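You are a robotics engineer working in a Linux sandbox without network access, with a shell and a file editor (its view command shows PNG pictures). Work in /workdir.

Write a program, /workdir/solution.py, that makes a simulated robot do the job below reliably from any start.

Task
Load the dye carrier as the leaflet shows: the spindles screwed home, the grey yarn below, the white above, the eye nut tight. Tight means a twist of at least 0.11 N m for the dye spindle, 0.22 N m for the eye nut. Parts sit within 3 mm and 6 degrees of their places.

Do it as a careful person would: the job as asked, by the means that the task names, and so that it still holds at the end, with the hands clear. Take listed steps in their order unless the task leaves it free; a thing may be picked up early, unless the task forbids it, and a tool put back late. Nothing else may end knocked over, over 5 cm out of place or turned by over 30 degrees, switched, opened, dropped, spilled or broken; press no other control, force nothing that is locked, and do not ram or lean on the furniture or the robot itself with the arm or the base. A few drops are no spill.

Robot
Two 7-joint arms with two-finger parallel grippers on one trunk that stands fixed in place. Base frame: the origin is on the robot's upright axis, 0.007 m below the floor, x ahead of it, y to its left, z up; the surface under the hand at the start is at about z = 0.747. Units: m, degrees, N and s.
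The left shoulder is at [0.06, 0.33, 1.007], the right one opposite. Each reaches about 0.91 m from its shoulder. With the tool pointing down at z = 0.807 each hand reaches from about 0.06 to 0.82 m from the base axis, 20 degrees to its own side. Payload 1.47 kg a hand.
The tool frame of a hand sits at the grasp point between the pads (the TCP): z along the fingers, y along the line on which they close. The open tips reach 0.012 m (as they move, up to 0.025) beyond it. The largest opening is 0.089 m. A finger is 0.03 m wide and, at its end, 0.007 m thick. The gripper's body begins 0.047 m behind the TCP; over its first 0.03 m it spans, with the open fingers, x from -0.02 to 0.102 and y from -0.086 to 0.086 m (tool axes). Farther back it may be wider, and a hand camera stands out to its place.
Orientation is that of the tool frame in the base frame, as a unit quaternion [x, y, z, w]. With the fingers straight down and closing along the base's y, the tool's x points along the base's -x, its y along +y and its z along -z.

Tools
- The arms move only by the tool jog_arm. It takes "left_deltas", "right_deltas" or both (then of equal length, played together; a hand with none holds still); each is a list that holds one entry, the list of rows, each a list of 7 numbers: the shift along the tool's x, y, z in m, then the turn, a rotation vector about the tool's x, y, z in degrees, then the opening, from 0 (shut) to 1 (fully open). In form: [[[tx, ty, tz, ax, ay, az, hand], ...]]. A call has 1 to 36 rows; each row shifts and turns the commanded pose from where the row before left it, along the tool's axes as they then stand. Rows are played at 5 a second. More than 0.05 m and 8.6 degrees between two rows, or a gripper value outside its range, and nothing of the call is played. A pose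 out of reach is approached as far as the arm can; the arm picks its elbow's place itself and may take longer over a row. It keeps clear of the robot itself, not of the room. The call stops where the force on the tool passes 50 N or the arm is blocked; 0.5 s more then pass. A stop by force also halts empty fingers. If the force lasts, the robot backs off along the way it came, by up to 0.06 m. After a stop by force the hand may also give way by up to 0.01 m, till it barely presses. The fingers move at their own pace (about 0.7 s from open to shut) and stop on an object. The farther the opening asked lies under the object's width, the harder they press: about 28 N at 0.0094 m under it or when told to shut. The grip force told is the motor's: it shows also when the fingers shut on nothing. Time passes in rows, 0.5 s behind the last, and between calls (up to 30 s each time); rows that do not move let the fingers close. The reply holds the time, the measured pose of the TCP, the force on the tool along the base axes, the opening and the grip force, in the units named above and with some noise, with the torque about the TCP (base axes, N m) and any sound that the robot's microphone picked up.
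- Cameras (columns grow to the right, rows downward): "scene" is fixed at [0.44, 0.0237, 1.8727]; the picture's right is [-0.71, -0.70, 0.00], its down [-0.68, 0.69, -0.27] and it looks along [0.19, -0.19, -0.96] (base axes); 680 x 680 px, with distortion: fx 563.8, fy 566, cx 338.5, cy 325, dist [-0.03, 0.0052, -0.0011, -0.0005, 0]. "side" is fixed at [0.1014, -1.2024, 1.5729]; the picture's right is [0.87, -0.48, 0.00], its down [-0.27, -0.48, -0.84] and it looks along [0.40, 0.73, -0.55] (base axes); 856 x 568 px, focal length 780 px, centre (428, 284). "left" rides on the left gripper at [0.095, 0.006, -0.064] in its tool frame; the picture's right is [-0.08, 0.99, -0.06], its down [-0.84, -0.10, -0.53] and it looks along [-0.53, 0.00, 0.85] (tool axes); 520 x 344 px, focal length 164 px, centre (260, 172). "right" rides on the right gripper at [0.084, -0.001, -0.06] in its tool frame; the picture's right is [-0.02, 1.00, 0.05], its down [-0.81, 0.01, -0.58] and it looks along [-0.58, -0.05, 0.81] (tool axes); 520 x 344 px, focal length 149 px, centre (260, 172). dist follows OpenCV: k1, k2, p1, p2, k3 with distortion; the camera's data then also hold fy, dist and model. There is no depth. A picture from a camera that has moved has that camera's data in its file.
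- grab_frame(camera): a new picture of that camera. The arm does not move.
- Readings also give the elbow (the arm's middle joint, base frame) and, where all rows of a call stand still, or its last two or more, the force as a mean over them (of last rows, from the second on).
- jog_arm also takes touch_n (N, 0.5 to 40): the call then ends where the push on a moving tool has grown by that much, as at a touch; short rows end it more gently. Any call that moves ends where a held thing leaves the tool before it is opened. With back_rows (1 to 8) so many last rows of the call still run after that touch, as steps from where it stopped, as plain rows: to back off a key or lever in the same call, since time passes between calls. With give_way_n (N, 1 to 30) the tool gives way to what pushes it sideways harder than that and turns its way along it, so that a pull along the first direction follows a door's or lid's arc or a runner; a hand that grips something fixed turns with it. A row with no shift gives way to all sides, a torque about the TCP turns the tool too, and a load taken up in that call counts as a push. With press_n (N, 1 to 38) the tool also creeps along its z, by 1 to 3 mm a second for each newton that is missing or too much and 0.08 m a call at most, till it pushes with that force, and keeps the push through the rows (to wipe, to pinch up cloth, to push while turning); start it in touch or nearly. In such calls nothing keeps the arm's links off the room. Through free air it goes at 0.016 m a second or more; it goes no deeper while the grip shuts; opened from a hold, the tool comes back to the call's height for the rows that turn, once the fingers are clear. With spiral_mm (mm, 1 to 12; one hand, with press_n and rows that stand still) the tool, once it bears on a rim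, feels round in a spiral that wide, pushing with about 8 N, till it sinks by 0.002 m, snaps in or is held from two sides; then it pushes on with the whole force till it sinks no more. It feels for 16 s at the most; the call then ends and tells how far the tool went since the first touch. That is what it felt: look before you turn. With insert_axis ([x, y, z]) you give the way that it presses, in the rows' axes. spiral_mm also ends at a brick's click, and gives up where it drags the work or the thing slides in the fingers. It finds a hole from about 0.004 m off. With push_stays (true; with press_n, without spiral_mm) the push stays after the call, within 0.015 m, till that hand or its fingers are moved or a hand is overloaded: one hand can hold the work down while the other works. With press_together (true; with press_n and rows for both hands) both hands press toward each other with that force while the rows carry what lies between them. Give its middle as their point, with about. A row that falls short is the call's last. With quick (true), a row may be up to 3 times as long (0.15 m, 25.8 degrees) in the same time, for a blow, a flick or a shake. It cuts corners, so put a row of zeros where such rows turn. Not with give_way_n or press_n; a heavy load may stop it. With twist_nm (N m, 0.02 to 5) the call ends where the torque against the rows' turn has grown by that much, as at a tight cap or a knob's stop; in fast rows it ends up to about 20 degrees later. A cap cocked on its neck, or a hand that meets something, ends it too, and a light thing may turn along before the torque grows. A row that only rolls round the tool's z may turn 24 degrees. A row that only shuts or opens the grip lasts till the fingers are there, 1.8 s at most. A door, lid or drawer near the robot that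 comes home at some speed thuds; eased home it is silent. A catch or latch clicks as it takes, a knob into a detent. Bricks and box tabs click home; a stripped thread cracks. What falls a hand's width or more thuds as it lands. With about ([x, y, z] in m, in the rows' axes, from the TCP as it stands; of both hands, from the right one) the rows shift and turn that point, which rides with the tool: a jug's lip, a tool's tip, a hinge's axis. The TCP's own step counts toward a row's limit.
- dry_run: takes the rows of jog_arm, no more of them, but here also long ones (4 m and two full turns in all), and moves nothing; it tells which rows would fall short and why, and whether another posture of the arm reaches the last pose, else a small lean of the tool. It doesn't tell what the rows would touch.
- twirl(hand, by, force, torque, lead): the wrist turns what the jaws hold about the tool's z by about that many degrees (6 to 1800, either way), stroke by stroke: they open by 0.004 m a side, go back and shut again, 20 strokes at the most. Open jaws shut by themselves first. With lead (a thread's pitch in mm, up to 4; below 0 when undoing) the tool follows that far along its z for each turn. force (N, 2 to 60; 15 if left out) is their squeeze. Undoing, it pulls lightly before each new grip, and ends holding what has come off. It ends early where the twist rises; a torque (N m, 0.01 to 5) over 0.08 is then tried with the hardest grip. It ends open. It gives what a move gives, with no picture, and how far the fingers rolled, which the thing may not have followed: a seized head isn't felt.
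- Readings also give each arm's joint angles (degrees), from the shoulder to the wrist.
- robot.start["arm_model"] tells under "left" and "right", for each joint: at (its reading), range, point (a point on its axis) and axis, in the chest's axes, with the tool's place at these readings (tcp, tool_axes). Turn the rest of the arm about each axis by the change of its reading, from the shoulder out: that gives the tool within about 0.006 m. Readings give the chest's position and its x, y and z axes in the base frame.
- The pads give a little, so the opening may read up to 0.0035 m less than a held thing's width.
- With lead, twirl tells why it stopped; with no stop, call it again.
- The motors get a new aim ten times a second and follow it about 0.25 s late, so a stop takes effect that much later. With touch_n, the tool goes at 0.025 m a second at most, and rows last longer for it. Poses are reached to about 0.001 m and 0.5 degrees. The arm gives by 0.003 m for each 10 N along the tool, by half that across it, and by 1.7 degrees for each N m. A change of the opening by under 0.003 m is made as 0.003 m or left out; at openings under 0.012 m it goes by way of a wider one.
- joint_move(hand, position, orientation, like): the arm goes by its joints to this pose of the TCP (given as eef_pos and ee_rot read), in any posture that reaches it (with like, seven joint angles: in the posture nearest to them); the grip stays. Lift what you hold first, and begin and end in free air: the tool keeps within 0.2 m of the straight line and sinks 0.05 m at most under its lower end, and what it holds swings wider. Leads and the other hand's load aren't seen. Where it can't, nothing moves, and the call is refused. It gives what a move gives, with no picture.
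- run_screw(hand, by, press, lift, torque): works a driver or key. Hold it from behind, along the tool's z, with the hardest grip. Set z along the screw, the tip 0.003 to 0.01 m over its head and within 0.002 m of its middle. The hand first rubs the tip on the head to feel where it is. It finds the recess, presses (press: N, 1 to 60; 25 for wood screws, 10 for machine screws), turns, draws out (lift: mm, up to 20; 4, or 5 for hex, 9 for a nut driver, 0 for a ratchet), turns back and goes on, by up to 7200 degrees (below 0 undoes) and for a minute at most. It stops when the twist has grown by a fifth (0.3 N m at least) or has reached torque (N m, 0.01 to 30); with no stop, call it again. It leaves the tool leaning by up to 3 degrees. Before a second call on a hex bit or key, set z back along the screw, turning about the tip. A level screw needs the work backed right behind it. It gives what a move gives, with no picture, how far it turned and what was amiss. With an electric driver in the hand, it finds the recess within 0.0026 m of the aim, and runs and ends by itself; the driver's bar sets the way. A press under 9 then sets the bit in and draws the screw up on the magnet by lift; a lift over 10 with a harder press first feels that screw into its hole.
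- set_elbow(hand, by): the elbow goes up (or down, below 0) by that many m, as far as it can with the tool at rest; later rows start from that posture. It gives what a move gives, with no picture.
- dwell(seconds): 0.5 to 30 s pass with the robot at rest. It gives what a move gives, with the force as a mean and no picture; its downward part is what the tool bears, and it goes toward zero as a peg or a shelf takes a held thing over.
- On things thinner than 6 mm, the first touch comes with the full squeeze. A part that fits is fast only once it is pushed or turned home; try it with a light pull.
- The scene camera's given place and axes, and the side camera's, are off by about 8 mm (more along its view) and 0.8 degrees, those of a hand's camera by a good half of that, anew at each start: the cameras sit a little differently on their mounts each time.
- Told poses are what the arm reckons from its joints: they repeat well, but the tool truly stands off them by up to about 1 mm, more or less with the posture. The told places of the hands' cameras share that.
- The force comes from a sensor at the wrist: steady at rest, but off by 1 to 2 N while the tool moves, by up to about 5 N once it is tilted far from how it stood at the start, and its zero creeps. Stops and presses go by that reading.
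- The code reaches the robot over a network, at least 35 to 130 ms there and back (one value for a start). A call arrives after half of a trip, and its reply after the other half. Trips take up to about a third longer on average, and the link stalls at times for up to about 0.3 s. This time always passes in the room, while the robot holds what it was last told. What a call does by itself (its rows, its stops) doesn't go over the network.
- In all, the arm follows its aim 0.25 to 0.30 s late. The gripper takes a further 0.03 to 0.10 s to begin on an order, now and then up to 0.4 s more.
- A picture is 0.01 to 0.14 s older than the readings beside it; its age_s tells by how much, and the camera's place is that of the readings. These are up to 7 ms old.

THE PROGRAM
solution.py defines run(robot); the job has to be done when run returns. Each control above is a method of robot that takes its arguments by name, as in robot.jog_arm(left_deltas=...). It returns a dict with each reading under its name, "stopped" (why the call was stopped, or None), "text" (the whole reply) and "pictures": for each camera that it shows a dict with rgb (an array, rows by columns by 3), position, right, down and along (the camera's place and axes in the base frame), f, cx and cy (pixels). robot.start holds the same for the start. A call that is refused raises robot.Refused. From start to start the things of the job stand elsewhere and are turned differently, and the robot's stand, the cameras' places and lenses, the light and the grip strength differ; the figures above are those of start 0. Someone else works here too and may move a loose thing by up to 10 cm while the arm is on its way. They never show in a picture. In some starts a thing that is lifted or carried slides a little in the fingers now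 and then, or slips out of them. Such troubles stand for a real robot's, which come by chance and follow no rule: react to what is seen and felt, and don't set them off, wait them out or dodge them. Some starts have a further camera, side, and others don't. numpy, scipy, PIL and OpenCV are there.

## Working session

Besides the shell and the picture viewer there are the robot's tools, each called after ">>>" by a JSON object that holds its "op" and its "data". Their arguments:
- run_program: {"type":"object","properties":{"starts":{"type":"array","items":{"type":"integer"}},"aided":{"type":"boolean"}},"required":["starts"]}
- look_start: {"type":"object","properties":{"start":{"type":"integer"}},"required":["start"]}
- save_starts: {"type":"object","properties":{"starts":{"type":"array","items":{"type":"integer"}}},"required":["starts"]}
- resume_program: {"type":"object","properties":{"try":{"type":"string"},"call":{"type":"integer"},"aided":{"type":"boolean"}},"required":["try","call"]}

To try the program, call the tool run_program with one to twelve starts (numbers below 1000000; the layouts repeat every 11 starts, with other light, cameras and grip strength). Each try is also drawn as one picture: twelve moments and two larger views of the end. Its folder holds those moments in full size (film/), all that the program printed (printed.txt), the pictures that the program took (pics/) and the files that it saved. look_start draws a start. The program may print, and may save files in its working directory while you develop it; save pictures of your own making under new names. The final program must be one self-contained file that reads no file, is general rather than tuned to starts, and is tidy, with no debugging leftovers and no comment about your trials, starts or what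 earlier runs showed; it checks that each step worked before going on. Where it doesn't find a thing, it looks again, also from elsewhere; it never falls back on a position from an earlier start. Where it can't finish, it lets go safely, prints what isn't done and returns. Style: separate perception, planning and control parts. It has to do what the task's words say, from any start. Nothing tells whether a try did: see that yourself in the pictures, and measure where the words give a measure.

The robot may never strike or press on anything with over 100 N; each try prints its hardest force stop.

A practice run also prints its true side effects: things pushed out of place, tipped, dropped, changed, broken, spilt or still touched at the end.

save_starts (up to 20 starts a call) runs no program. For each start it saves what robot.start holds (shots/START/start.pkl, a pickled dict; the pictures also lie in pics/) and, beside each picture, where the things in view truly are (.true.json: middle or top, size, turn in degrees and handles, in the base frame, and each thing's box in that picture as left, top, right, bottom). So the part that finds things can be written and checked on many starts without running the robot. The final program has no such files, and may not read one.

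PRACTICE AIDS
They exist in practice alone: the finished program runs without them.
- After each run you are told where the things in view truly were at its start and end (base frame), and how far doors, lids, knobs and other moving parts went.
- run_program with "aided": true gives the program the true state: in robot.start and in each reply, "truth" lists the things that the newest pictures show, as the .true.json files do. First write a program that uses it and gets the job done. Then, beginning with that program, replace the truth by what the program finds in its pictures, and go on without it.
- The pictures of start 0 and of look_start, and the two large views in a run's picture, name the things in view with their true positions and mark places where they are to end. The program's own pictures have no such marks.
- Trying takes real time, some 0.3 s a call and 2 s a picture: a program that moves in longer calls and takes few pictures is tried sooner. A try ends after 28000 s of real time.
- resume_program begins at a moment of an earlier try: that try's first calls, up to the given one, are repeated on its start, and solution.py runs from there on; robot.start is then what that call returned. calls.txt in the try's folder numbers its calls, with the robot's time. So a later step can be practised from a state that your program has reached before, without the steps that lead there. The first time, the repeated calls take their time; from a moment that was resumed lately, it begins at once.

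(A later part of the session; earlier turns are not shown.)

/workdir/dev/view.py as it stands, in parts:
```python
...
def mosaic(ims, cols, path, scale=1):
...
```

```bash
cd /workdir && ls . dev runs v && cat dev/kin0.py dev/view.py dev/feat.py
```

```text
.:
dev
pics
runs
shots
solution.py
src
start0
v

dev:
e1.py
e2.py
e3.py
e4.py
e5.py
e6.py
e7.py
feat.py
kin0.py
view.py

runs:
002_start4
003_start4
004_start4
005_start4
006_start4
007_start4
008_start4
012_start4

v:
a.png
b.png
c.png
leaf.png
scenes0.png
scenes1.png
scenes2.png
scenes3.png
scenes4.png
sides.png
import numpy as np, pickle, time
from scipy.spatial.transform import Rotation as Rot

def unit(v):
    v=np.asarray(v,float); return v/np.linalg.norm(v)
def rot(axis,deg): return Rot.from_rotvec(unit(axis)*np.radians(deg)).as_matrix()
def head(yaw): return np.array([np.cos(np.radians(yaw)),np.sin(np.radians(yaw)),0])
def frame(z,x):
    z=unit(z); x=unit(np.asarray(x,float)-z*np.dot(x,z)); return np.column_stack([x,np.cross(z,x),z])
def down(yaw): return frame([0,0,-1],head(yaw))
def short(r,h):
    keep=[l for l in r['text'].split('\n') if not l.startswith(('chest','left_','right_')) and 'joints allow' not in l]
    print('   >>',h,r[h+'_eef_pos'],'F',r.get(h+'_mean force',r[h+'_wrist_force']),'T',r[h+'_wrist_torque'],'w',r[h+'_width'],r[h+'_grip_force'],'q7',r[h+'_joint angles'][6],' | '.join(keep))
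class B:
    def __init__(s,robot):
        s.r=robot; s.last=robot.start; s.open={h:0 if robot.start[h+'_grip_force']>10 else min(1,robot.start[h+'_width']/0.0887) for h in('left','right')}; s.log=[]
        s.cmd={h:s.pose(h) for h in('left','right')}; s.quiet=True
    def pose(s,h): return np.array(s.last[h+'_eef_pos']),Rot.from_quat(s.last[h+'_ee_rot']).as_matrix()
    def call(s,name,**k):
        r=getattr(s.r,name)(**k)
        if 'left_eef_pos' in r: s.last=r
        return r
    def sync(s,h): s.cmd[h]=s.pose(h)
    def rows(s,h,p,R,step=0.03,astep=7,o=None):
        p0,R0=s.cmd[h]
        if o is not None: s.open[h]=o
        rv=Rot.from_matrix(R0.T@R).as_rotvec()
        n=int(max(1,np.ceil(np.linalg.norm(p-p0)/step),np.ceil(np.degrees(np.linalg.norm(rv))/astep)))
        out=[];Rc=R0
        for i in range(n):
            out.append([*(Rc.T@(p-p0)/n),*np.degrees(rv/n),s.open[h]]); Rc=Rc@Rot.from_rotvec(rv/n).as_matrix()
        return [[float(x) for x in r] for r in out]
    def go(s,h,p,R=None,step=0.03,astep=7,o=None,settle=0,v=False,**k):
        if R is None: R=s.cmd[h][1]
        p=np.asarray(p,float); p0=s.cmd[h][0]
        rows=s.rows(h,p,R,step,astep,o)+[[0,0,0,0,0,0,s.open[h]]]*settle
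        for i in range(0,len(rows),36):
            r=s.call('jog_arm',**{h+'_deltas':[rows[i:i+36]]},**k)
            if r['stopped']: break
        pp,RR=s.pose(h)
        s.cmd[h]=(p,R)
        if r['stopped']:
            d=unit(p-p0+1e-9); s.cmd[h]=(p0+d*np.dot(pp-p0,d),R) if 'touch_n' in k else (pp,RR)
        extra=[l for l in r['text'].split('\n') if not l.startswith(('chest','left_','right_','time')) and 'joints allow' not in l]
        if v or extra or np.linalg.norm(pp-p)>0.003 or np.linalg.norm(r[h+'_wrist_force'])>3:
            print('go',h,pp,'err',np.round((pp-p)*1000,1),'ang',np.round(np.degrees(Rot.from_matrix(RR@R.T).as_rotvec()),2),'F',r[h+'_wrist_force'],'w',r[h+'_width'],'t',r['time'],[e[:150] for e in extra])
        return r
    def grip(s,h,o,n=1):
        s.open[h]=o
        r=s.call('jog_arm',**{h+'_deltas':[[[0,0,0,0,0,0,o]]*n]})
        print('grip',o,end=''); short(r,h)
        return r
    def jm(s,h,p,R,like=None):
        k={} if like is None else {'like':list(like)}
        try:
            r=s.call('joint_move',hand=h,position=[float(x) for x in p],orientation=[float(x) for x in Rot.from_matrix(R).as_quat()],**k)
            s.cmd[h]=(np.asarray(p,float),R)
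            print('jm',h,r[h+'_eef_pos'],r[h+'_joint angles'],'t',r['time'],r['stopped'])
            return r
        except s.r.Refused as e: print('jm refused',e)
    def pic(s,c,tag=''):
        r=s.call('grab_frame',camera=c)
        s.log.append(dict(tag=tag,cam=c,pic=r['pictures'][c],truth=r.get('truth'),state={k:v for k,v in s.last.items() if k not in('pictures','text','truth')}))
        print('pic',len(s.log)-1,c,tag)
        return r
    def truth(s,name,cam='scene'):
        r=s.pic(cam); t=[t for t in r['truth'] if name in t['name']]
        print('   TRUTH',[(x['name'][:12],x['centre'],x['yaw'],x['tilt']) for x in t]); return t
    def save(s): pickle.dump(s.log,open('log.pkl','wb')); print(' '*1800)
import cv2, numpy as np, pickle, sys
def mosaic(ims, cols, path, scale=1):
    ims=[cv2.resize(np.ascontiguousarray(i),None,fx=scale,fy=scale,interpolation=cv2.INTER_CUBIC) if scale!=1 else i for i in ims]
    h=max(i.shape[0] for i in ims); w=max(i.shape[1] for i in ims)
    rows=(len(ims)+cols-1)//cols
    out=np.zeros((rows*h,cols*w,3),np.uint8)
    for k,i in enumerate(ims):
        if i.ndim==2: i=np.dstack([i]*3)
        out[(k//cols)*h:(k//cols)*h+i.shape[0],(k%cols)*w:(k%cols)*w+i.shape[1]]=i
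    cv2.imwrite(path,out[...,::-1])
def proj(pic,P):
    P=np.asarray(P,float)-pic['position']
    z=P@pic['along']; x=(P@pic['right'])/z; y=(P@pic['down'])/z
    if 'dist' in pic:
        k1,k2,p1,p2,k3=pic['dist']; r2=x*x+y*y; g=1+k1*r2+k2*r2*r2+k3*r2**3
        x,y=x*g+2*p1*x*y+p2*(r2+2*x*x), y*g+p1*(r2+2*y*y)+2*p2*x*y
    return np.stack([pic['f']*x+pic['cx'],pic.get('fy',pic['f'])*y+pic['cy']],-1)
def ortho(pic,c,half,res,ex=(1,0,0),ey=(0,-1,0),grid=0.01,halfy=None):
    n=int(round(half/res)); m=int(round((halfy or half)/res)); u,v=np.meshgrid(np.arange(-n,n+1)*res,np.arange(-m,m+1)*res)
    P=np.array(c)+u[...,None]*np.array(ex)+v[...,None]*np.array(ey)
    q=(proj(pic,P)-0.5).astype(np.float32)
    im=cv2.remap(pic['rgb'],q[...,0],q[...,1],cv2.INTER_CUBIC)
    if grid:
        g=grid/res
        for i in range(-int(n/g),int(n/g)+1):
            for j in range(-int(m/g),int(m/g)+1):
                cv2.circle(im,(int(round(n+i*g)),int(round(m+j*g))),2 if i==0 and j==0 else 1,(255,0,0),-1)
    return im
import sys; sys.path.insert(0,'dev')
from view import *
import json
out=[];st={}
for i in range(80):
    d=pickle.load(open(f'shots/{i}/start.pkl','rb')); p=d['pictures']['scene']
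    im=ortho(p,[0.68,0,0.75],0.72,0.002,ex=(0,-1,0),ey=(-1,0,0),grid=0,halfy=0.42).astype(np.float32)
    L=np.log(cv2.GaussianBlur(im,(0,0),0.8)+8)
    m=np.median(L[100:360,100:620].reshape(-1,3),0); D=L-m
    l=D.mean(-1); a=D[...,0]-D[...,1]; b=D[...,2]-(D[...,0]+D[...,1])/2
    if i in (5,6,4,27): out+= [np.clip(128+b*400,0,255).astype(np.uint8),np.clip(128+a*600,0,255).astype(np.uint8)]
    st.setdefault('table',[]).append(np.exp(m)-8)
    R=np.log(cv2.GaussianBlur(p['rgb'].astype(np.float32),(0,0),0.8)+8)-m
    T=json.load(open(f'shots/{i}/pics/000_scene.true.json'))['things']
    allT=[t for c in d['pictures'] for t in json.load(open(f'shots/{i}/pics/000_{c}.true.json'))['things']]
    uv=proj(p,[t['centre'] for t in allT])
    if uv.min()<20 or uv.max()>660 or 'side' not in d['pictures']: print(i,'edge',uv.min(),uv.max(),list(d['pictures']))
    for t in [t for t in T if 'box' in t]:
        x0,y0,x1,y1=t['box']; th=np.linspace(0,6.28,24); k=0.33 if 'base' not in t['name'] else 0.42
        xs=((x0+x1)/2+k*(x1-x0)*np.cos(th)).astype(int).clip(0,679); ys=((y0+y1)/2+k*(y1-y0)*np.sin(th)).astype(int).clip(0,679)
        v=np.median(R[ys,xs],0); st.setdefault(t['name'],[]).append([v.mean(),v[0]-v[1],v[2]-(v[0]+v[1])/2])
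for k,v in st.items(): print(k,np.round(np.percentile(v,[4,50,96],axis=0).T,2).tolist())
mosaic(out,2,'v/a.png')
```

View /workdir/start0/pics/000_scene.png

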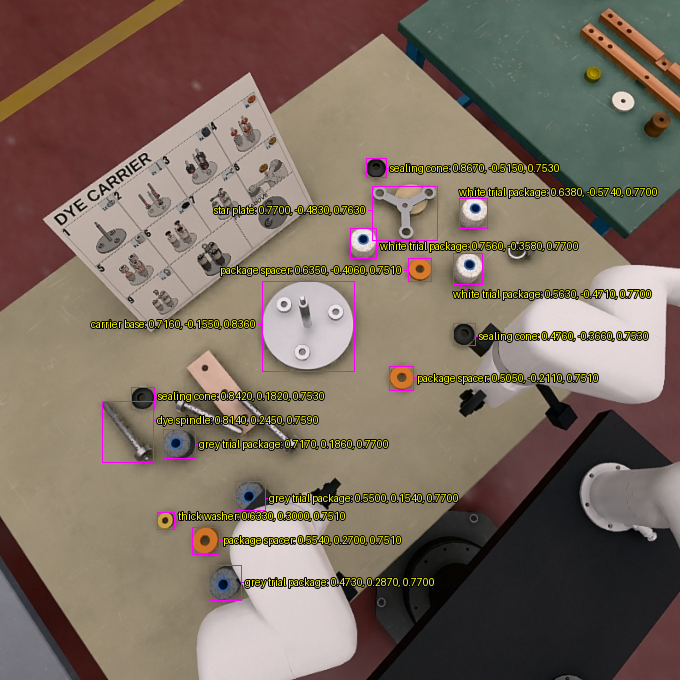

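View /workdir/start0/pics/000_side.png

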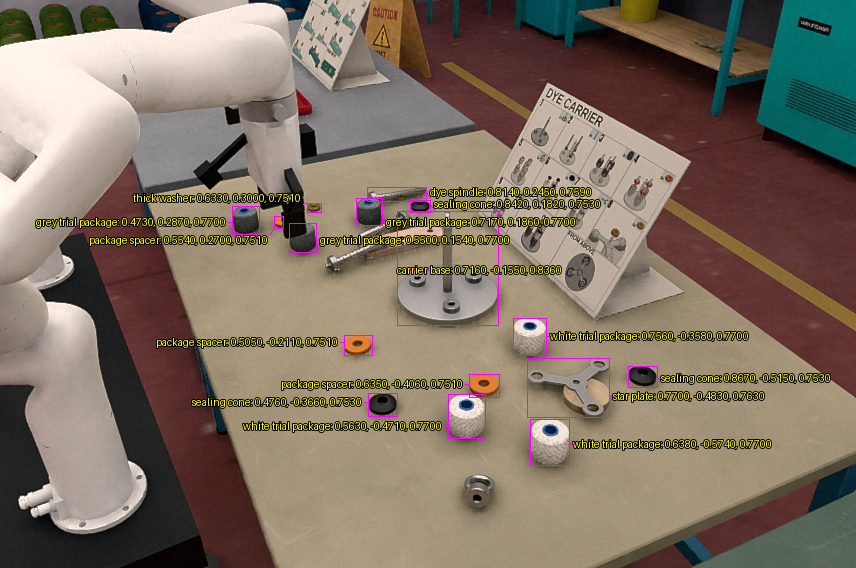

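```bash
cd /workdir && cat > /tmp/m.py <<'E'
import sys; sys.path.insert(0,'dev')
from view import *
L=pickle.load(open('runs/012_start4/log.pkl','rb'))
print([(i,e['cam'][0],e['tag']) for i,e in enumerate(L)])
idx=[i for i,e in enumerate(L) if e['cam'] in('left','right')]
print({k:v for k,v in L[2]['pic'].items() if k!='rgb'})
print({k:v for k,v in L[0]['pic'].items() if k!='rgb'})
print(L[2]['state'])
d=pickle.load(open('shots/0/start.pkl','rb')); print(d.keys()); print(d['arm_model'])
mosaic([L[i]['pic']['rgb'] for i in idx[:18:2]],3,'v/a.png')
E
python3 /tmp/m.py
```

```text
[(0, 's', 'survey'), (1, 's', 'survey'), (2, 'l', 'fingers'), (3, 'l', 'fingers'), (4, 'l', 'fingers'), (5, 'l', 'base'), (6, 'l', 'base'), (7, 'l', 'base'), (8, 'l', 'base'), (9, 'l', 'base'), (10, 'l', 'base'), (11, 'l', 'spindle'), (12, 'l', 'spindle'), (13, 'l', 'spindle'), (14, 'l', 'spindle'), (15, 'l', 'rack'), (16, 'l', 'cone'), (17, 'l', 'cone'), (18, 'l', 'cone'), (19, 'l', 'cone'), (20, 'l', 'cone'), (21, 'l', 'cone'), (22, 'r', 'fingers'), (23, 'r', 'fingers'), (24, 'r', 'fingers'), (25, 'r', 'base'), (26, 'r', 'base'), (27, 'r', 'base'), (28, 'r', 'base'), (29, 'r', 'base'), (30, 'r', 'base'), (31, 'r', 'nut'), (32, 'r', 'nut'), (33, 'r', 'nut'), (34, 'r', 'nut'), (35, 'r', 'nut'), (36, 'r', 'nut'), (37, 'r', 'star'), (38, 'r', 'star'), (39, 'r', 'star'), (40, 'r', 'star')]
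{'position': array([0.4887, 0.4141, 0.8529]), 'right': array([ 0.0668, -0.9956, -0.0648]), 'down': array([-0.8166, -0.0919,  0.5698]), 'along': array([-0.5733,  0.0148, -0.8192]), 'f': 139.0, 'cx': 260.0, 'cy': 172.0, 'age_s': 0.047}
{'position': array([0.2604, 0.4685, 2.1907]), 'right': array([-0.7749, -0.632 ,  0.    ]), 'down': array([-0.5951,  0.7297, -0.3369]), 'along': array([ 0.2129, -0.261 , -0.9416]), 'f': 898.6, 'cx': 337.4, 'cy': 319.6, 'fy': 899.9, 'dist': array([-0.0183, -0.002 ,  0.0005,  0.0003,  0.    ]), 'model': 'radial', 'age_s': 0.102}
{'stopped': None, 'time': 14.1, 'left_eef_pos': [0.4001, 0.4194, 0.7901], 'left_ee_rot': [1.0, -0.001, 0.001, 0.0], 'left_wrist_force': [0.2, 0.3, 0.2], 'left_mean force': [0.05, 0.13, 0.12], 'left_wrist_torque': [-0.05, 0.02, 0.0], 'left_width': 0.0888, 'left_grip_force': 0.1, 'left_joint angles': [-12.4, -1.6, -2.4, 153.2, 0.0, 28.3, -14.8], 'left_elbow': [0.1031, 0.3418, 1.301], 'right_eef_pos': [0.0801, -0.7001, 1.0498], 'right_ee_rot': [0.727, -0.687, 0.002, -0.001], 'right_wrist_force': [-0.3, -0.4, -0.3], 'right_mean force': [-0.28, -0.38, -0.17], 'right_wrist_torque': [0.07, -0.05, -0.01], 'right_width': 0.0888, 'right_grip_force': 0.0, 'right_joint angles': [-84.1, -21.2, -2.5, 124.4, -0.7, 76.7, 0.6], 'right_elbow': [0.0521, -0.2739, 1.2989], "left joints allow a turn about the tool's z of": [160.0, -190.0], 'chest position': [0.0002, 0.0001, 1.0069], 'chest axes': [[1.0, 0.0, 0.0], [0.0, 1.0, 0.0], [0.0, 0.0, 1.0]]}
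dict_keys(['stopped', 'text', 'time', 'left_eef_pos', 'left_ee_rot', 'left_wrist_force', 'left_wrist_torque', 'left_width', 'left_grip_force', 'left_joint angles', 'left_elbow', 'right_eef_pos', 'right_ee_rot', 'right_wrist_force', 'right_wrist_torque', 'right_width', 'right_grip_force', 'right_joint angles', 'right_elbow', 'chest position', 'chest axes', 'pictures', 'arm_model'])
{'left': {'at': [29.74, -5.64, 0.11, 109.62, 0.0, 76.02, -150.13], 'range': [[-175.0, 175.0], [-116.0, 118.0], [-175.0, 175.0], [-3.0, 181.0], [-175.0, 175.0], [-95.0, 178.0], [-175.0, 175.0]], 'point': [[0.06, 0.33, 0.0], [0.06, 0.33, 0.0], [0.035, 0.3443, 0.2916], [0.0803, 0.3183, 0.2967], [0.3848, 0.1435, 0.2892], [0.3848, 0.1435, 0.2892], [0.4508, 0.1057, 0.1922]], 'axis': [[0.0, 0.0, -1.0], [0.496, 0.8683, 0.0], [0.0853, -0.0487, -0.9952], [0.4977, 0.8673, 0.0002], [-0.8417, 0.4829, 0.2416], [0.4977, 0.8674, 0.0001], [-0.0001, -0.0001, 1.0]], 'slides': [False, False, False, False, False, False, False], 'tcp': [0.4508, 0.1057, 0.0424], 'tool_axes': [[-1.0, -0.0004, -0.0001], [-0.0004, 1.0, 0.0001], [0.0001, 0.0001, -1.0]]}, 'right': {'at': [63.6, -34.69, -37.02, 127.47, -20.26, 81.97, -145.25], 'range': [[-175.0, 175.0], [-116.0, 118.0], [-175.0, 175.0], [-3.0, 181.0], [-175.0, 175.0], [-95.0, 178.0], [-175.0, 175.0]], 'point': [[0.06, -0.33, 0.0], [0.06, -0.33, 0.0], [-0.0141, -0.4794, 0.2409], [0.0295, -0.4625, 0.2648], [0.3318, -0.2855, 0.289], [0.3318, -0.2855, 0.289], [0.3942, -0.2422, 0.192]], 'axis': [[0.0, 0.0, 1.0], [-0.8957, 0.4446, 0.0], [-0.253, -0.5098, 0.8222], [-0.4951, 0.7984, 0.3426], [0.8136, 0.5644, -0.1395], [-0.57, 0.8216, -0.0002], [0.0003, -0.0001, -1.0]], 'slides': [False, False, False, False, False, False, False], 'tcp': [0.3943, -0.2422, 0.0422], 'tool_axes': [[-1.0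, 0.0, -0.0003], [0.0, 1.0, -0.0001], [0.0003, -0.0001, -1.0]]}}
```

View /workdir/v/a.png

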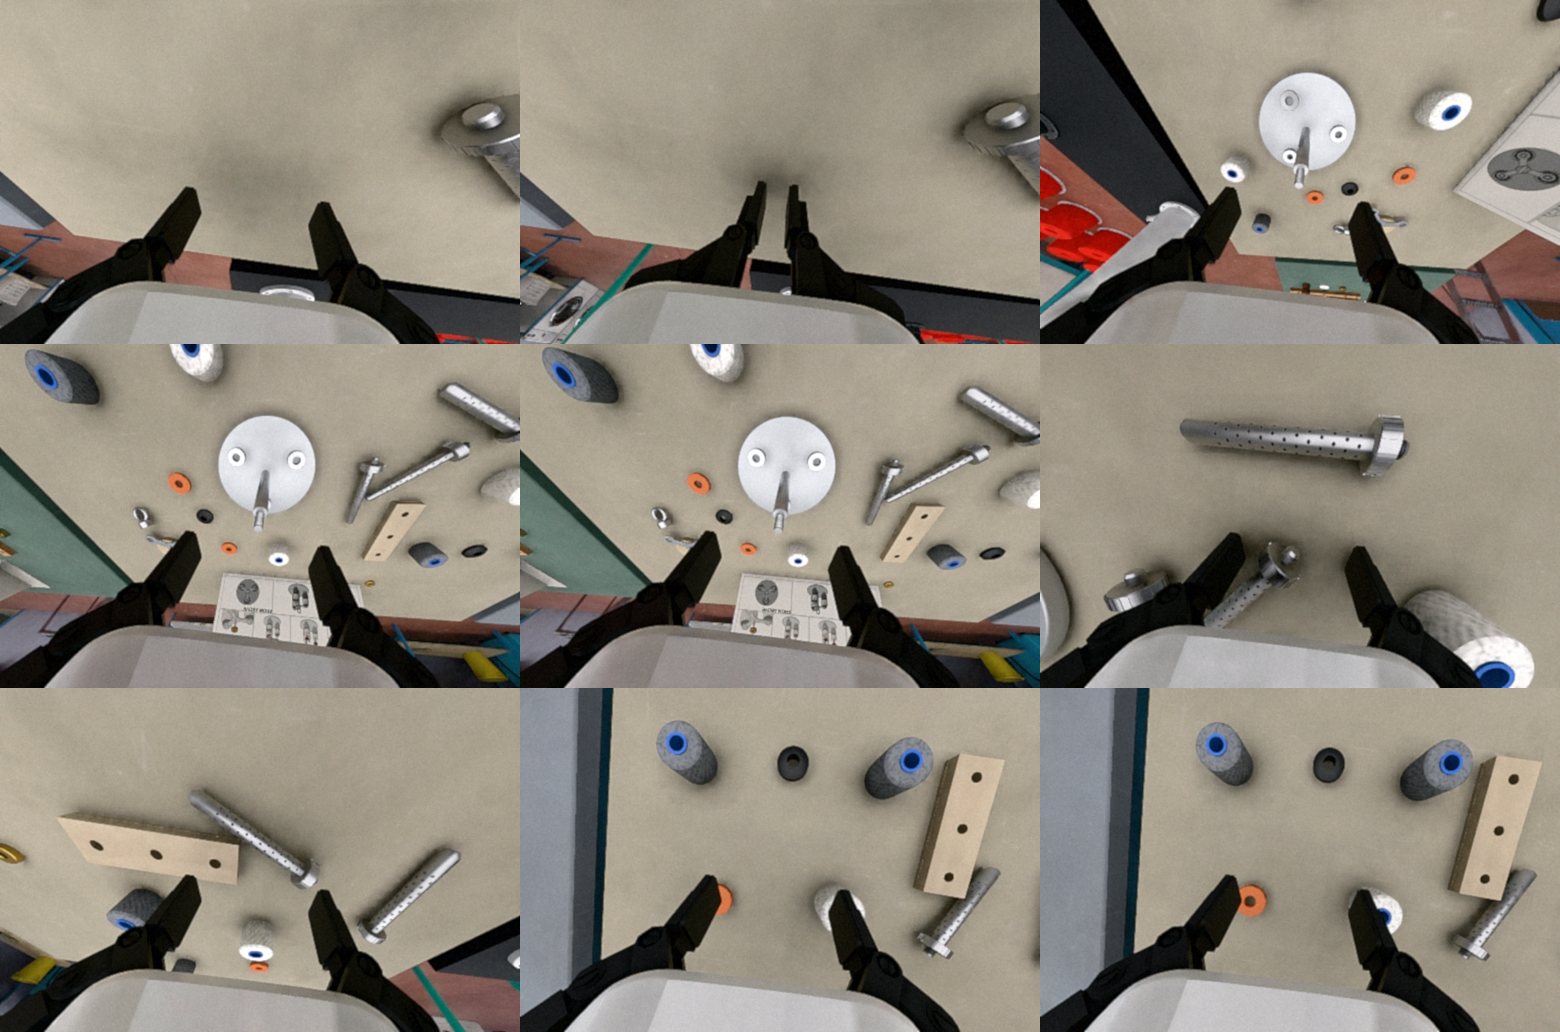

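View /workdir/v/leaf.png

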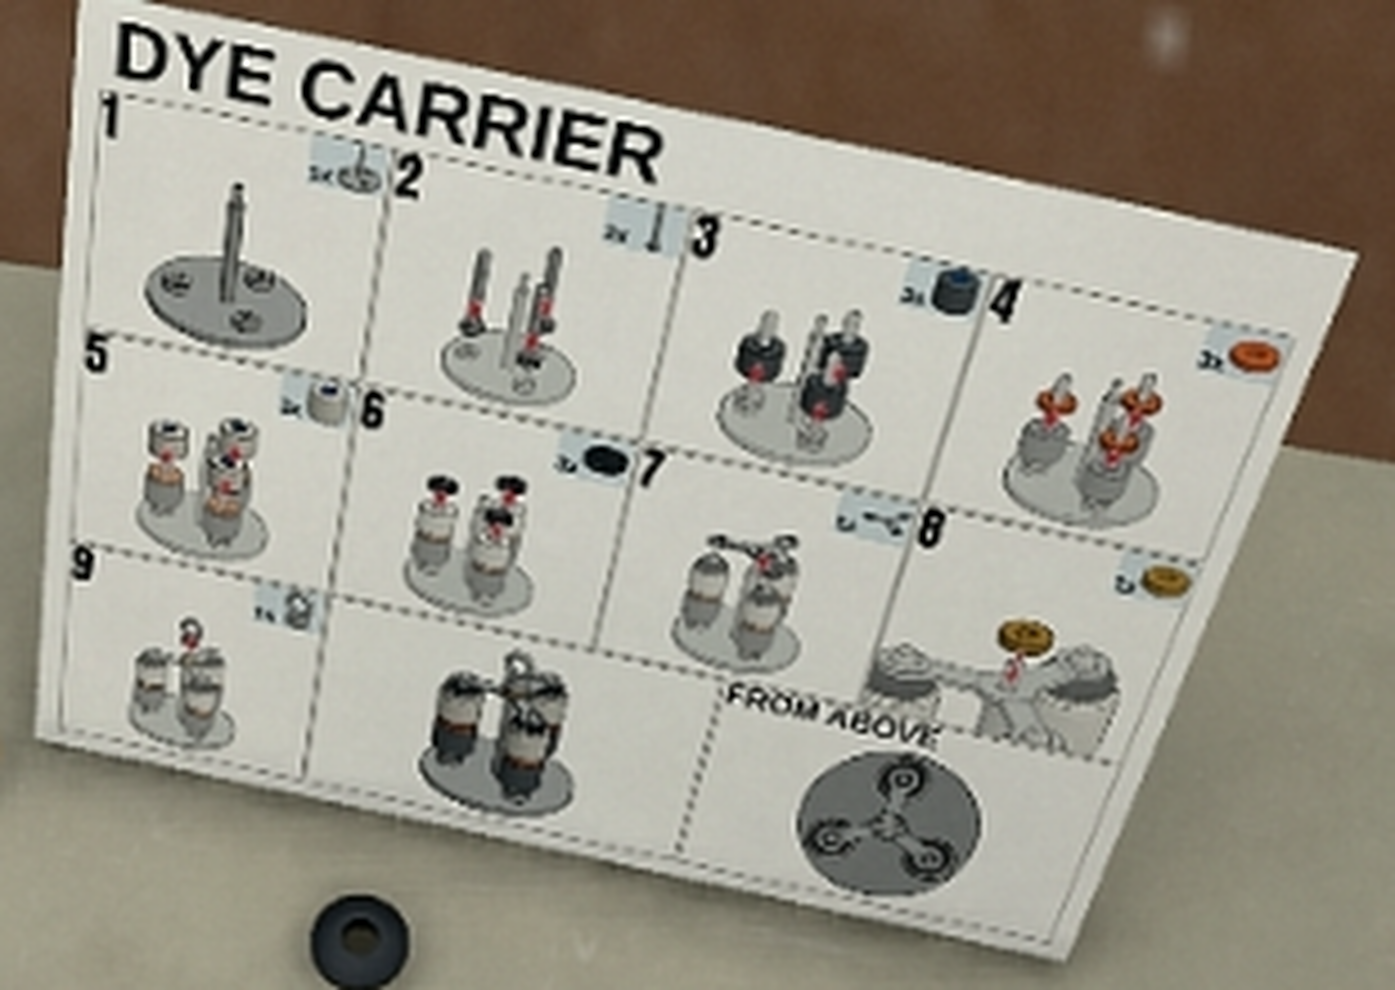

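```bash
cd /workdir && cat > /tmp/m.py <<'E'
import sys; sys.path.insert(0,'dev')
from view import *
import json,glob
L=pickle.load(open('runs/003_start4/log.pkl','rb'))
mosaic([L[i]['pic']['rgb'][20:260,130:390] for i in (12,15,16,17,19,20)],3,'v/a.png',2)
tl={}
for i in range(80):
    for f in glob.glob(f'shots/{i}/pics/*.true.json'):
        for t in json.load(open(f))['things']:
            tl.setdefault(t['name'],set()).add(round(t['tilt']))
print(tl)
print(json.load(open('shots/0/pics/000_scene.true.json'))['things'][0])
print([(t['name'],t['centre'],t['yaw']) for t in L[0]['truth']])
E
python3 /tmp/m.py; grep -h twirl runs/00[5-8]_start4/calls.txt | cut -c1-200 | sort | uniq | head; grep -h -i "rolled\|twist" runs/00[5-8]_start4/printed.txt | cut -c1-330 | head -12
```

```text
{'carrier base': {0}, 'grey trial package': {0}, 'white trial package': {0}, 'package spacer': {0}, 'sealing cone': {0}, 'star plate': {0}, 'thick washer': {0}, 'dye spindle': {89, 94}}
{'name': 'carrier base', 'centre': [0.716, -0.155, 0.836], 'size': [0.188, 0.188, 0.179], 'yaw': 36.0, 'tilt': 0, 'foot_top_z': [0.747, 0.925], 'box': [262, 281, 354, 371]}
[('carrier base', [0.511, -0.063, 0.834], -97.0), ('grey trial package', [0.724, 0.553, 0.77], -179.0), ('white trial package', [0.35, -0.134, 0.77], -162.0), ('package spacer', [0.521, -0.246, 0.753], 72.0), ('sealing cone', [0.736, 0.429, 0.755], 51.0), ('grey trial package', [0.356, -0.335, 0.77], 34.0), ('white trial package', [0.557, 0.352, 0.77], -71.0), ('package spacer', [0.542, 0.517, 0.753], 59.0), ('sealing cone', [0.608, -0.218, 0.755], 108.0), ('grey trial package', [0.728, 0.308, 0.77], 70.0), ('white trial package', [0.723, -0.043, 0.77], 58.0), ('package spacer', [0.721, -0.182, 0.753], -165.0), ('sealing cone', [0.817, 0.068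, 0.755], 18.0), ('star plate', [0.714, -0.341, 0.765], -91.0), ('thick washer', [0.887, 0.245, 0.752], 103.0), ('dye spindle', [0.565, 0.118, 0.76], -77.0)]
36 69.9 s twirl
38 72.2 s twirl
42 95.0 s twirl
44 154.9 s twirl
65 203.5 s twirl
77 229.5 s twirl
   >> right [0.4876, -0.0045, 0.8971] F [-0.26, -0.13, 0.13] T [0.03, -0.05, 0.0] w 0.0 22.8 q7 -21.8 time: 69.9 | fingers rolled: 110.0 | strokes: 2 | stopped: the grip shut on nothing
   >> right [0.4876, -0.0045, 0.8971] F [-0.28, -0.12, 0.09] T [0.03, -0.05, 0.0] w 0.0 22.8 q7 -21.8 time: 72.2 | fingers rolled: 0.0 | strokes: 0 | stopped: the jaws are shut, and hold nothing
   >> right [0.4882, -0.0088, 0.8977] F [-0.41, 0.26, 0.0] T [-0.03, -0.07, 0.0] w 0.024 0.1 q7 -12.2 time: 95.0 | fingers rolled: 360.0 | strokes: 4
   >> right [0.4876, -0.0094, 0.8926] F [-0.61, -0.19, 0.44] T [0.02, -0.07, 0.0] w 0.024 0.0 q7 154.4 time: 154.9 | fingers rolled: 1070.0 | strokes: 7
   >> right [0.4861, -0.0128, 0.8898] F [-0.26, 0.01, 0.02] T [0.01, 0.0, 0.0] w 0.024 0.0 q7 152.7 time: 203.5 | fingers rolled: 60.0 | strokes: 1
   >> right [0.4882, -0.0089, 0.8917] F [-0.86, 0.16, -0.05] T [-0.04, -0.1, -0.01] w 0.024 0.0 q7 4.2 time: 229.5 | fingers rolled: 2.0 | strokes: 2 | stopped: the twist at the wrist rose to the torque asked for
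```

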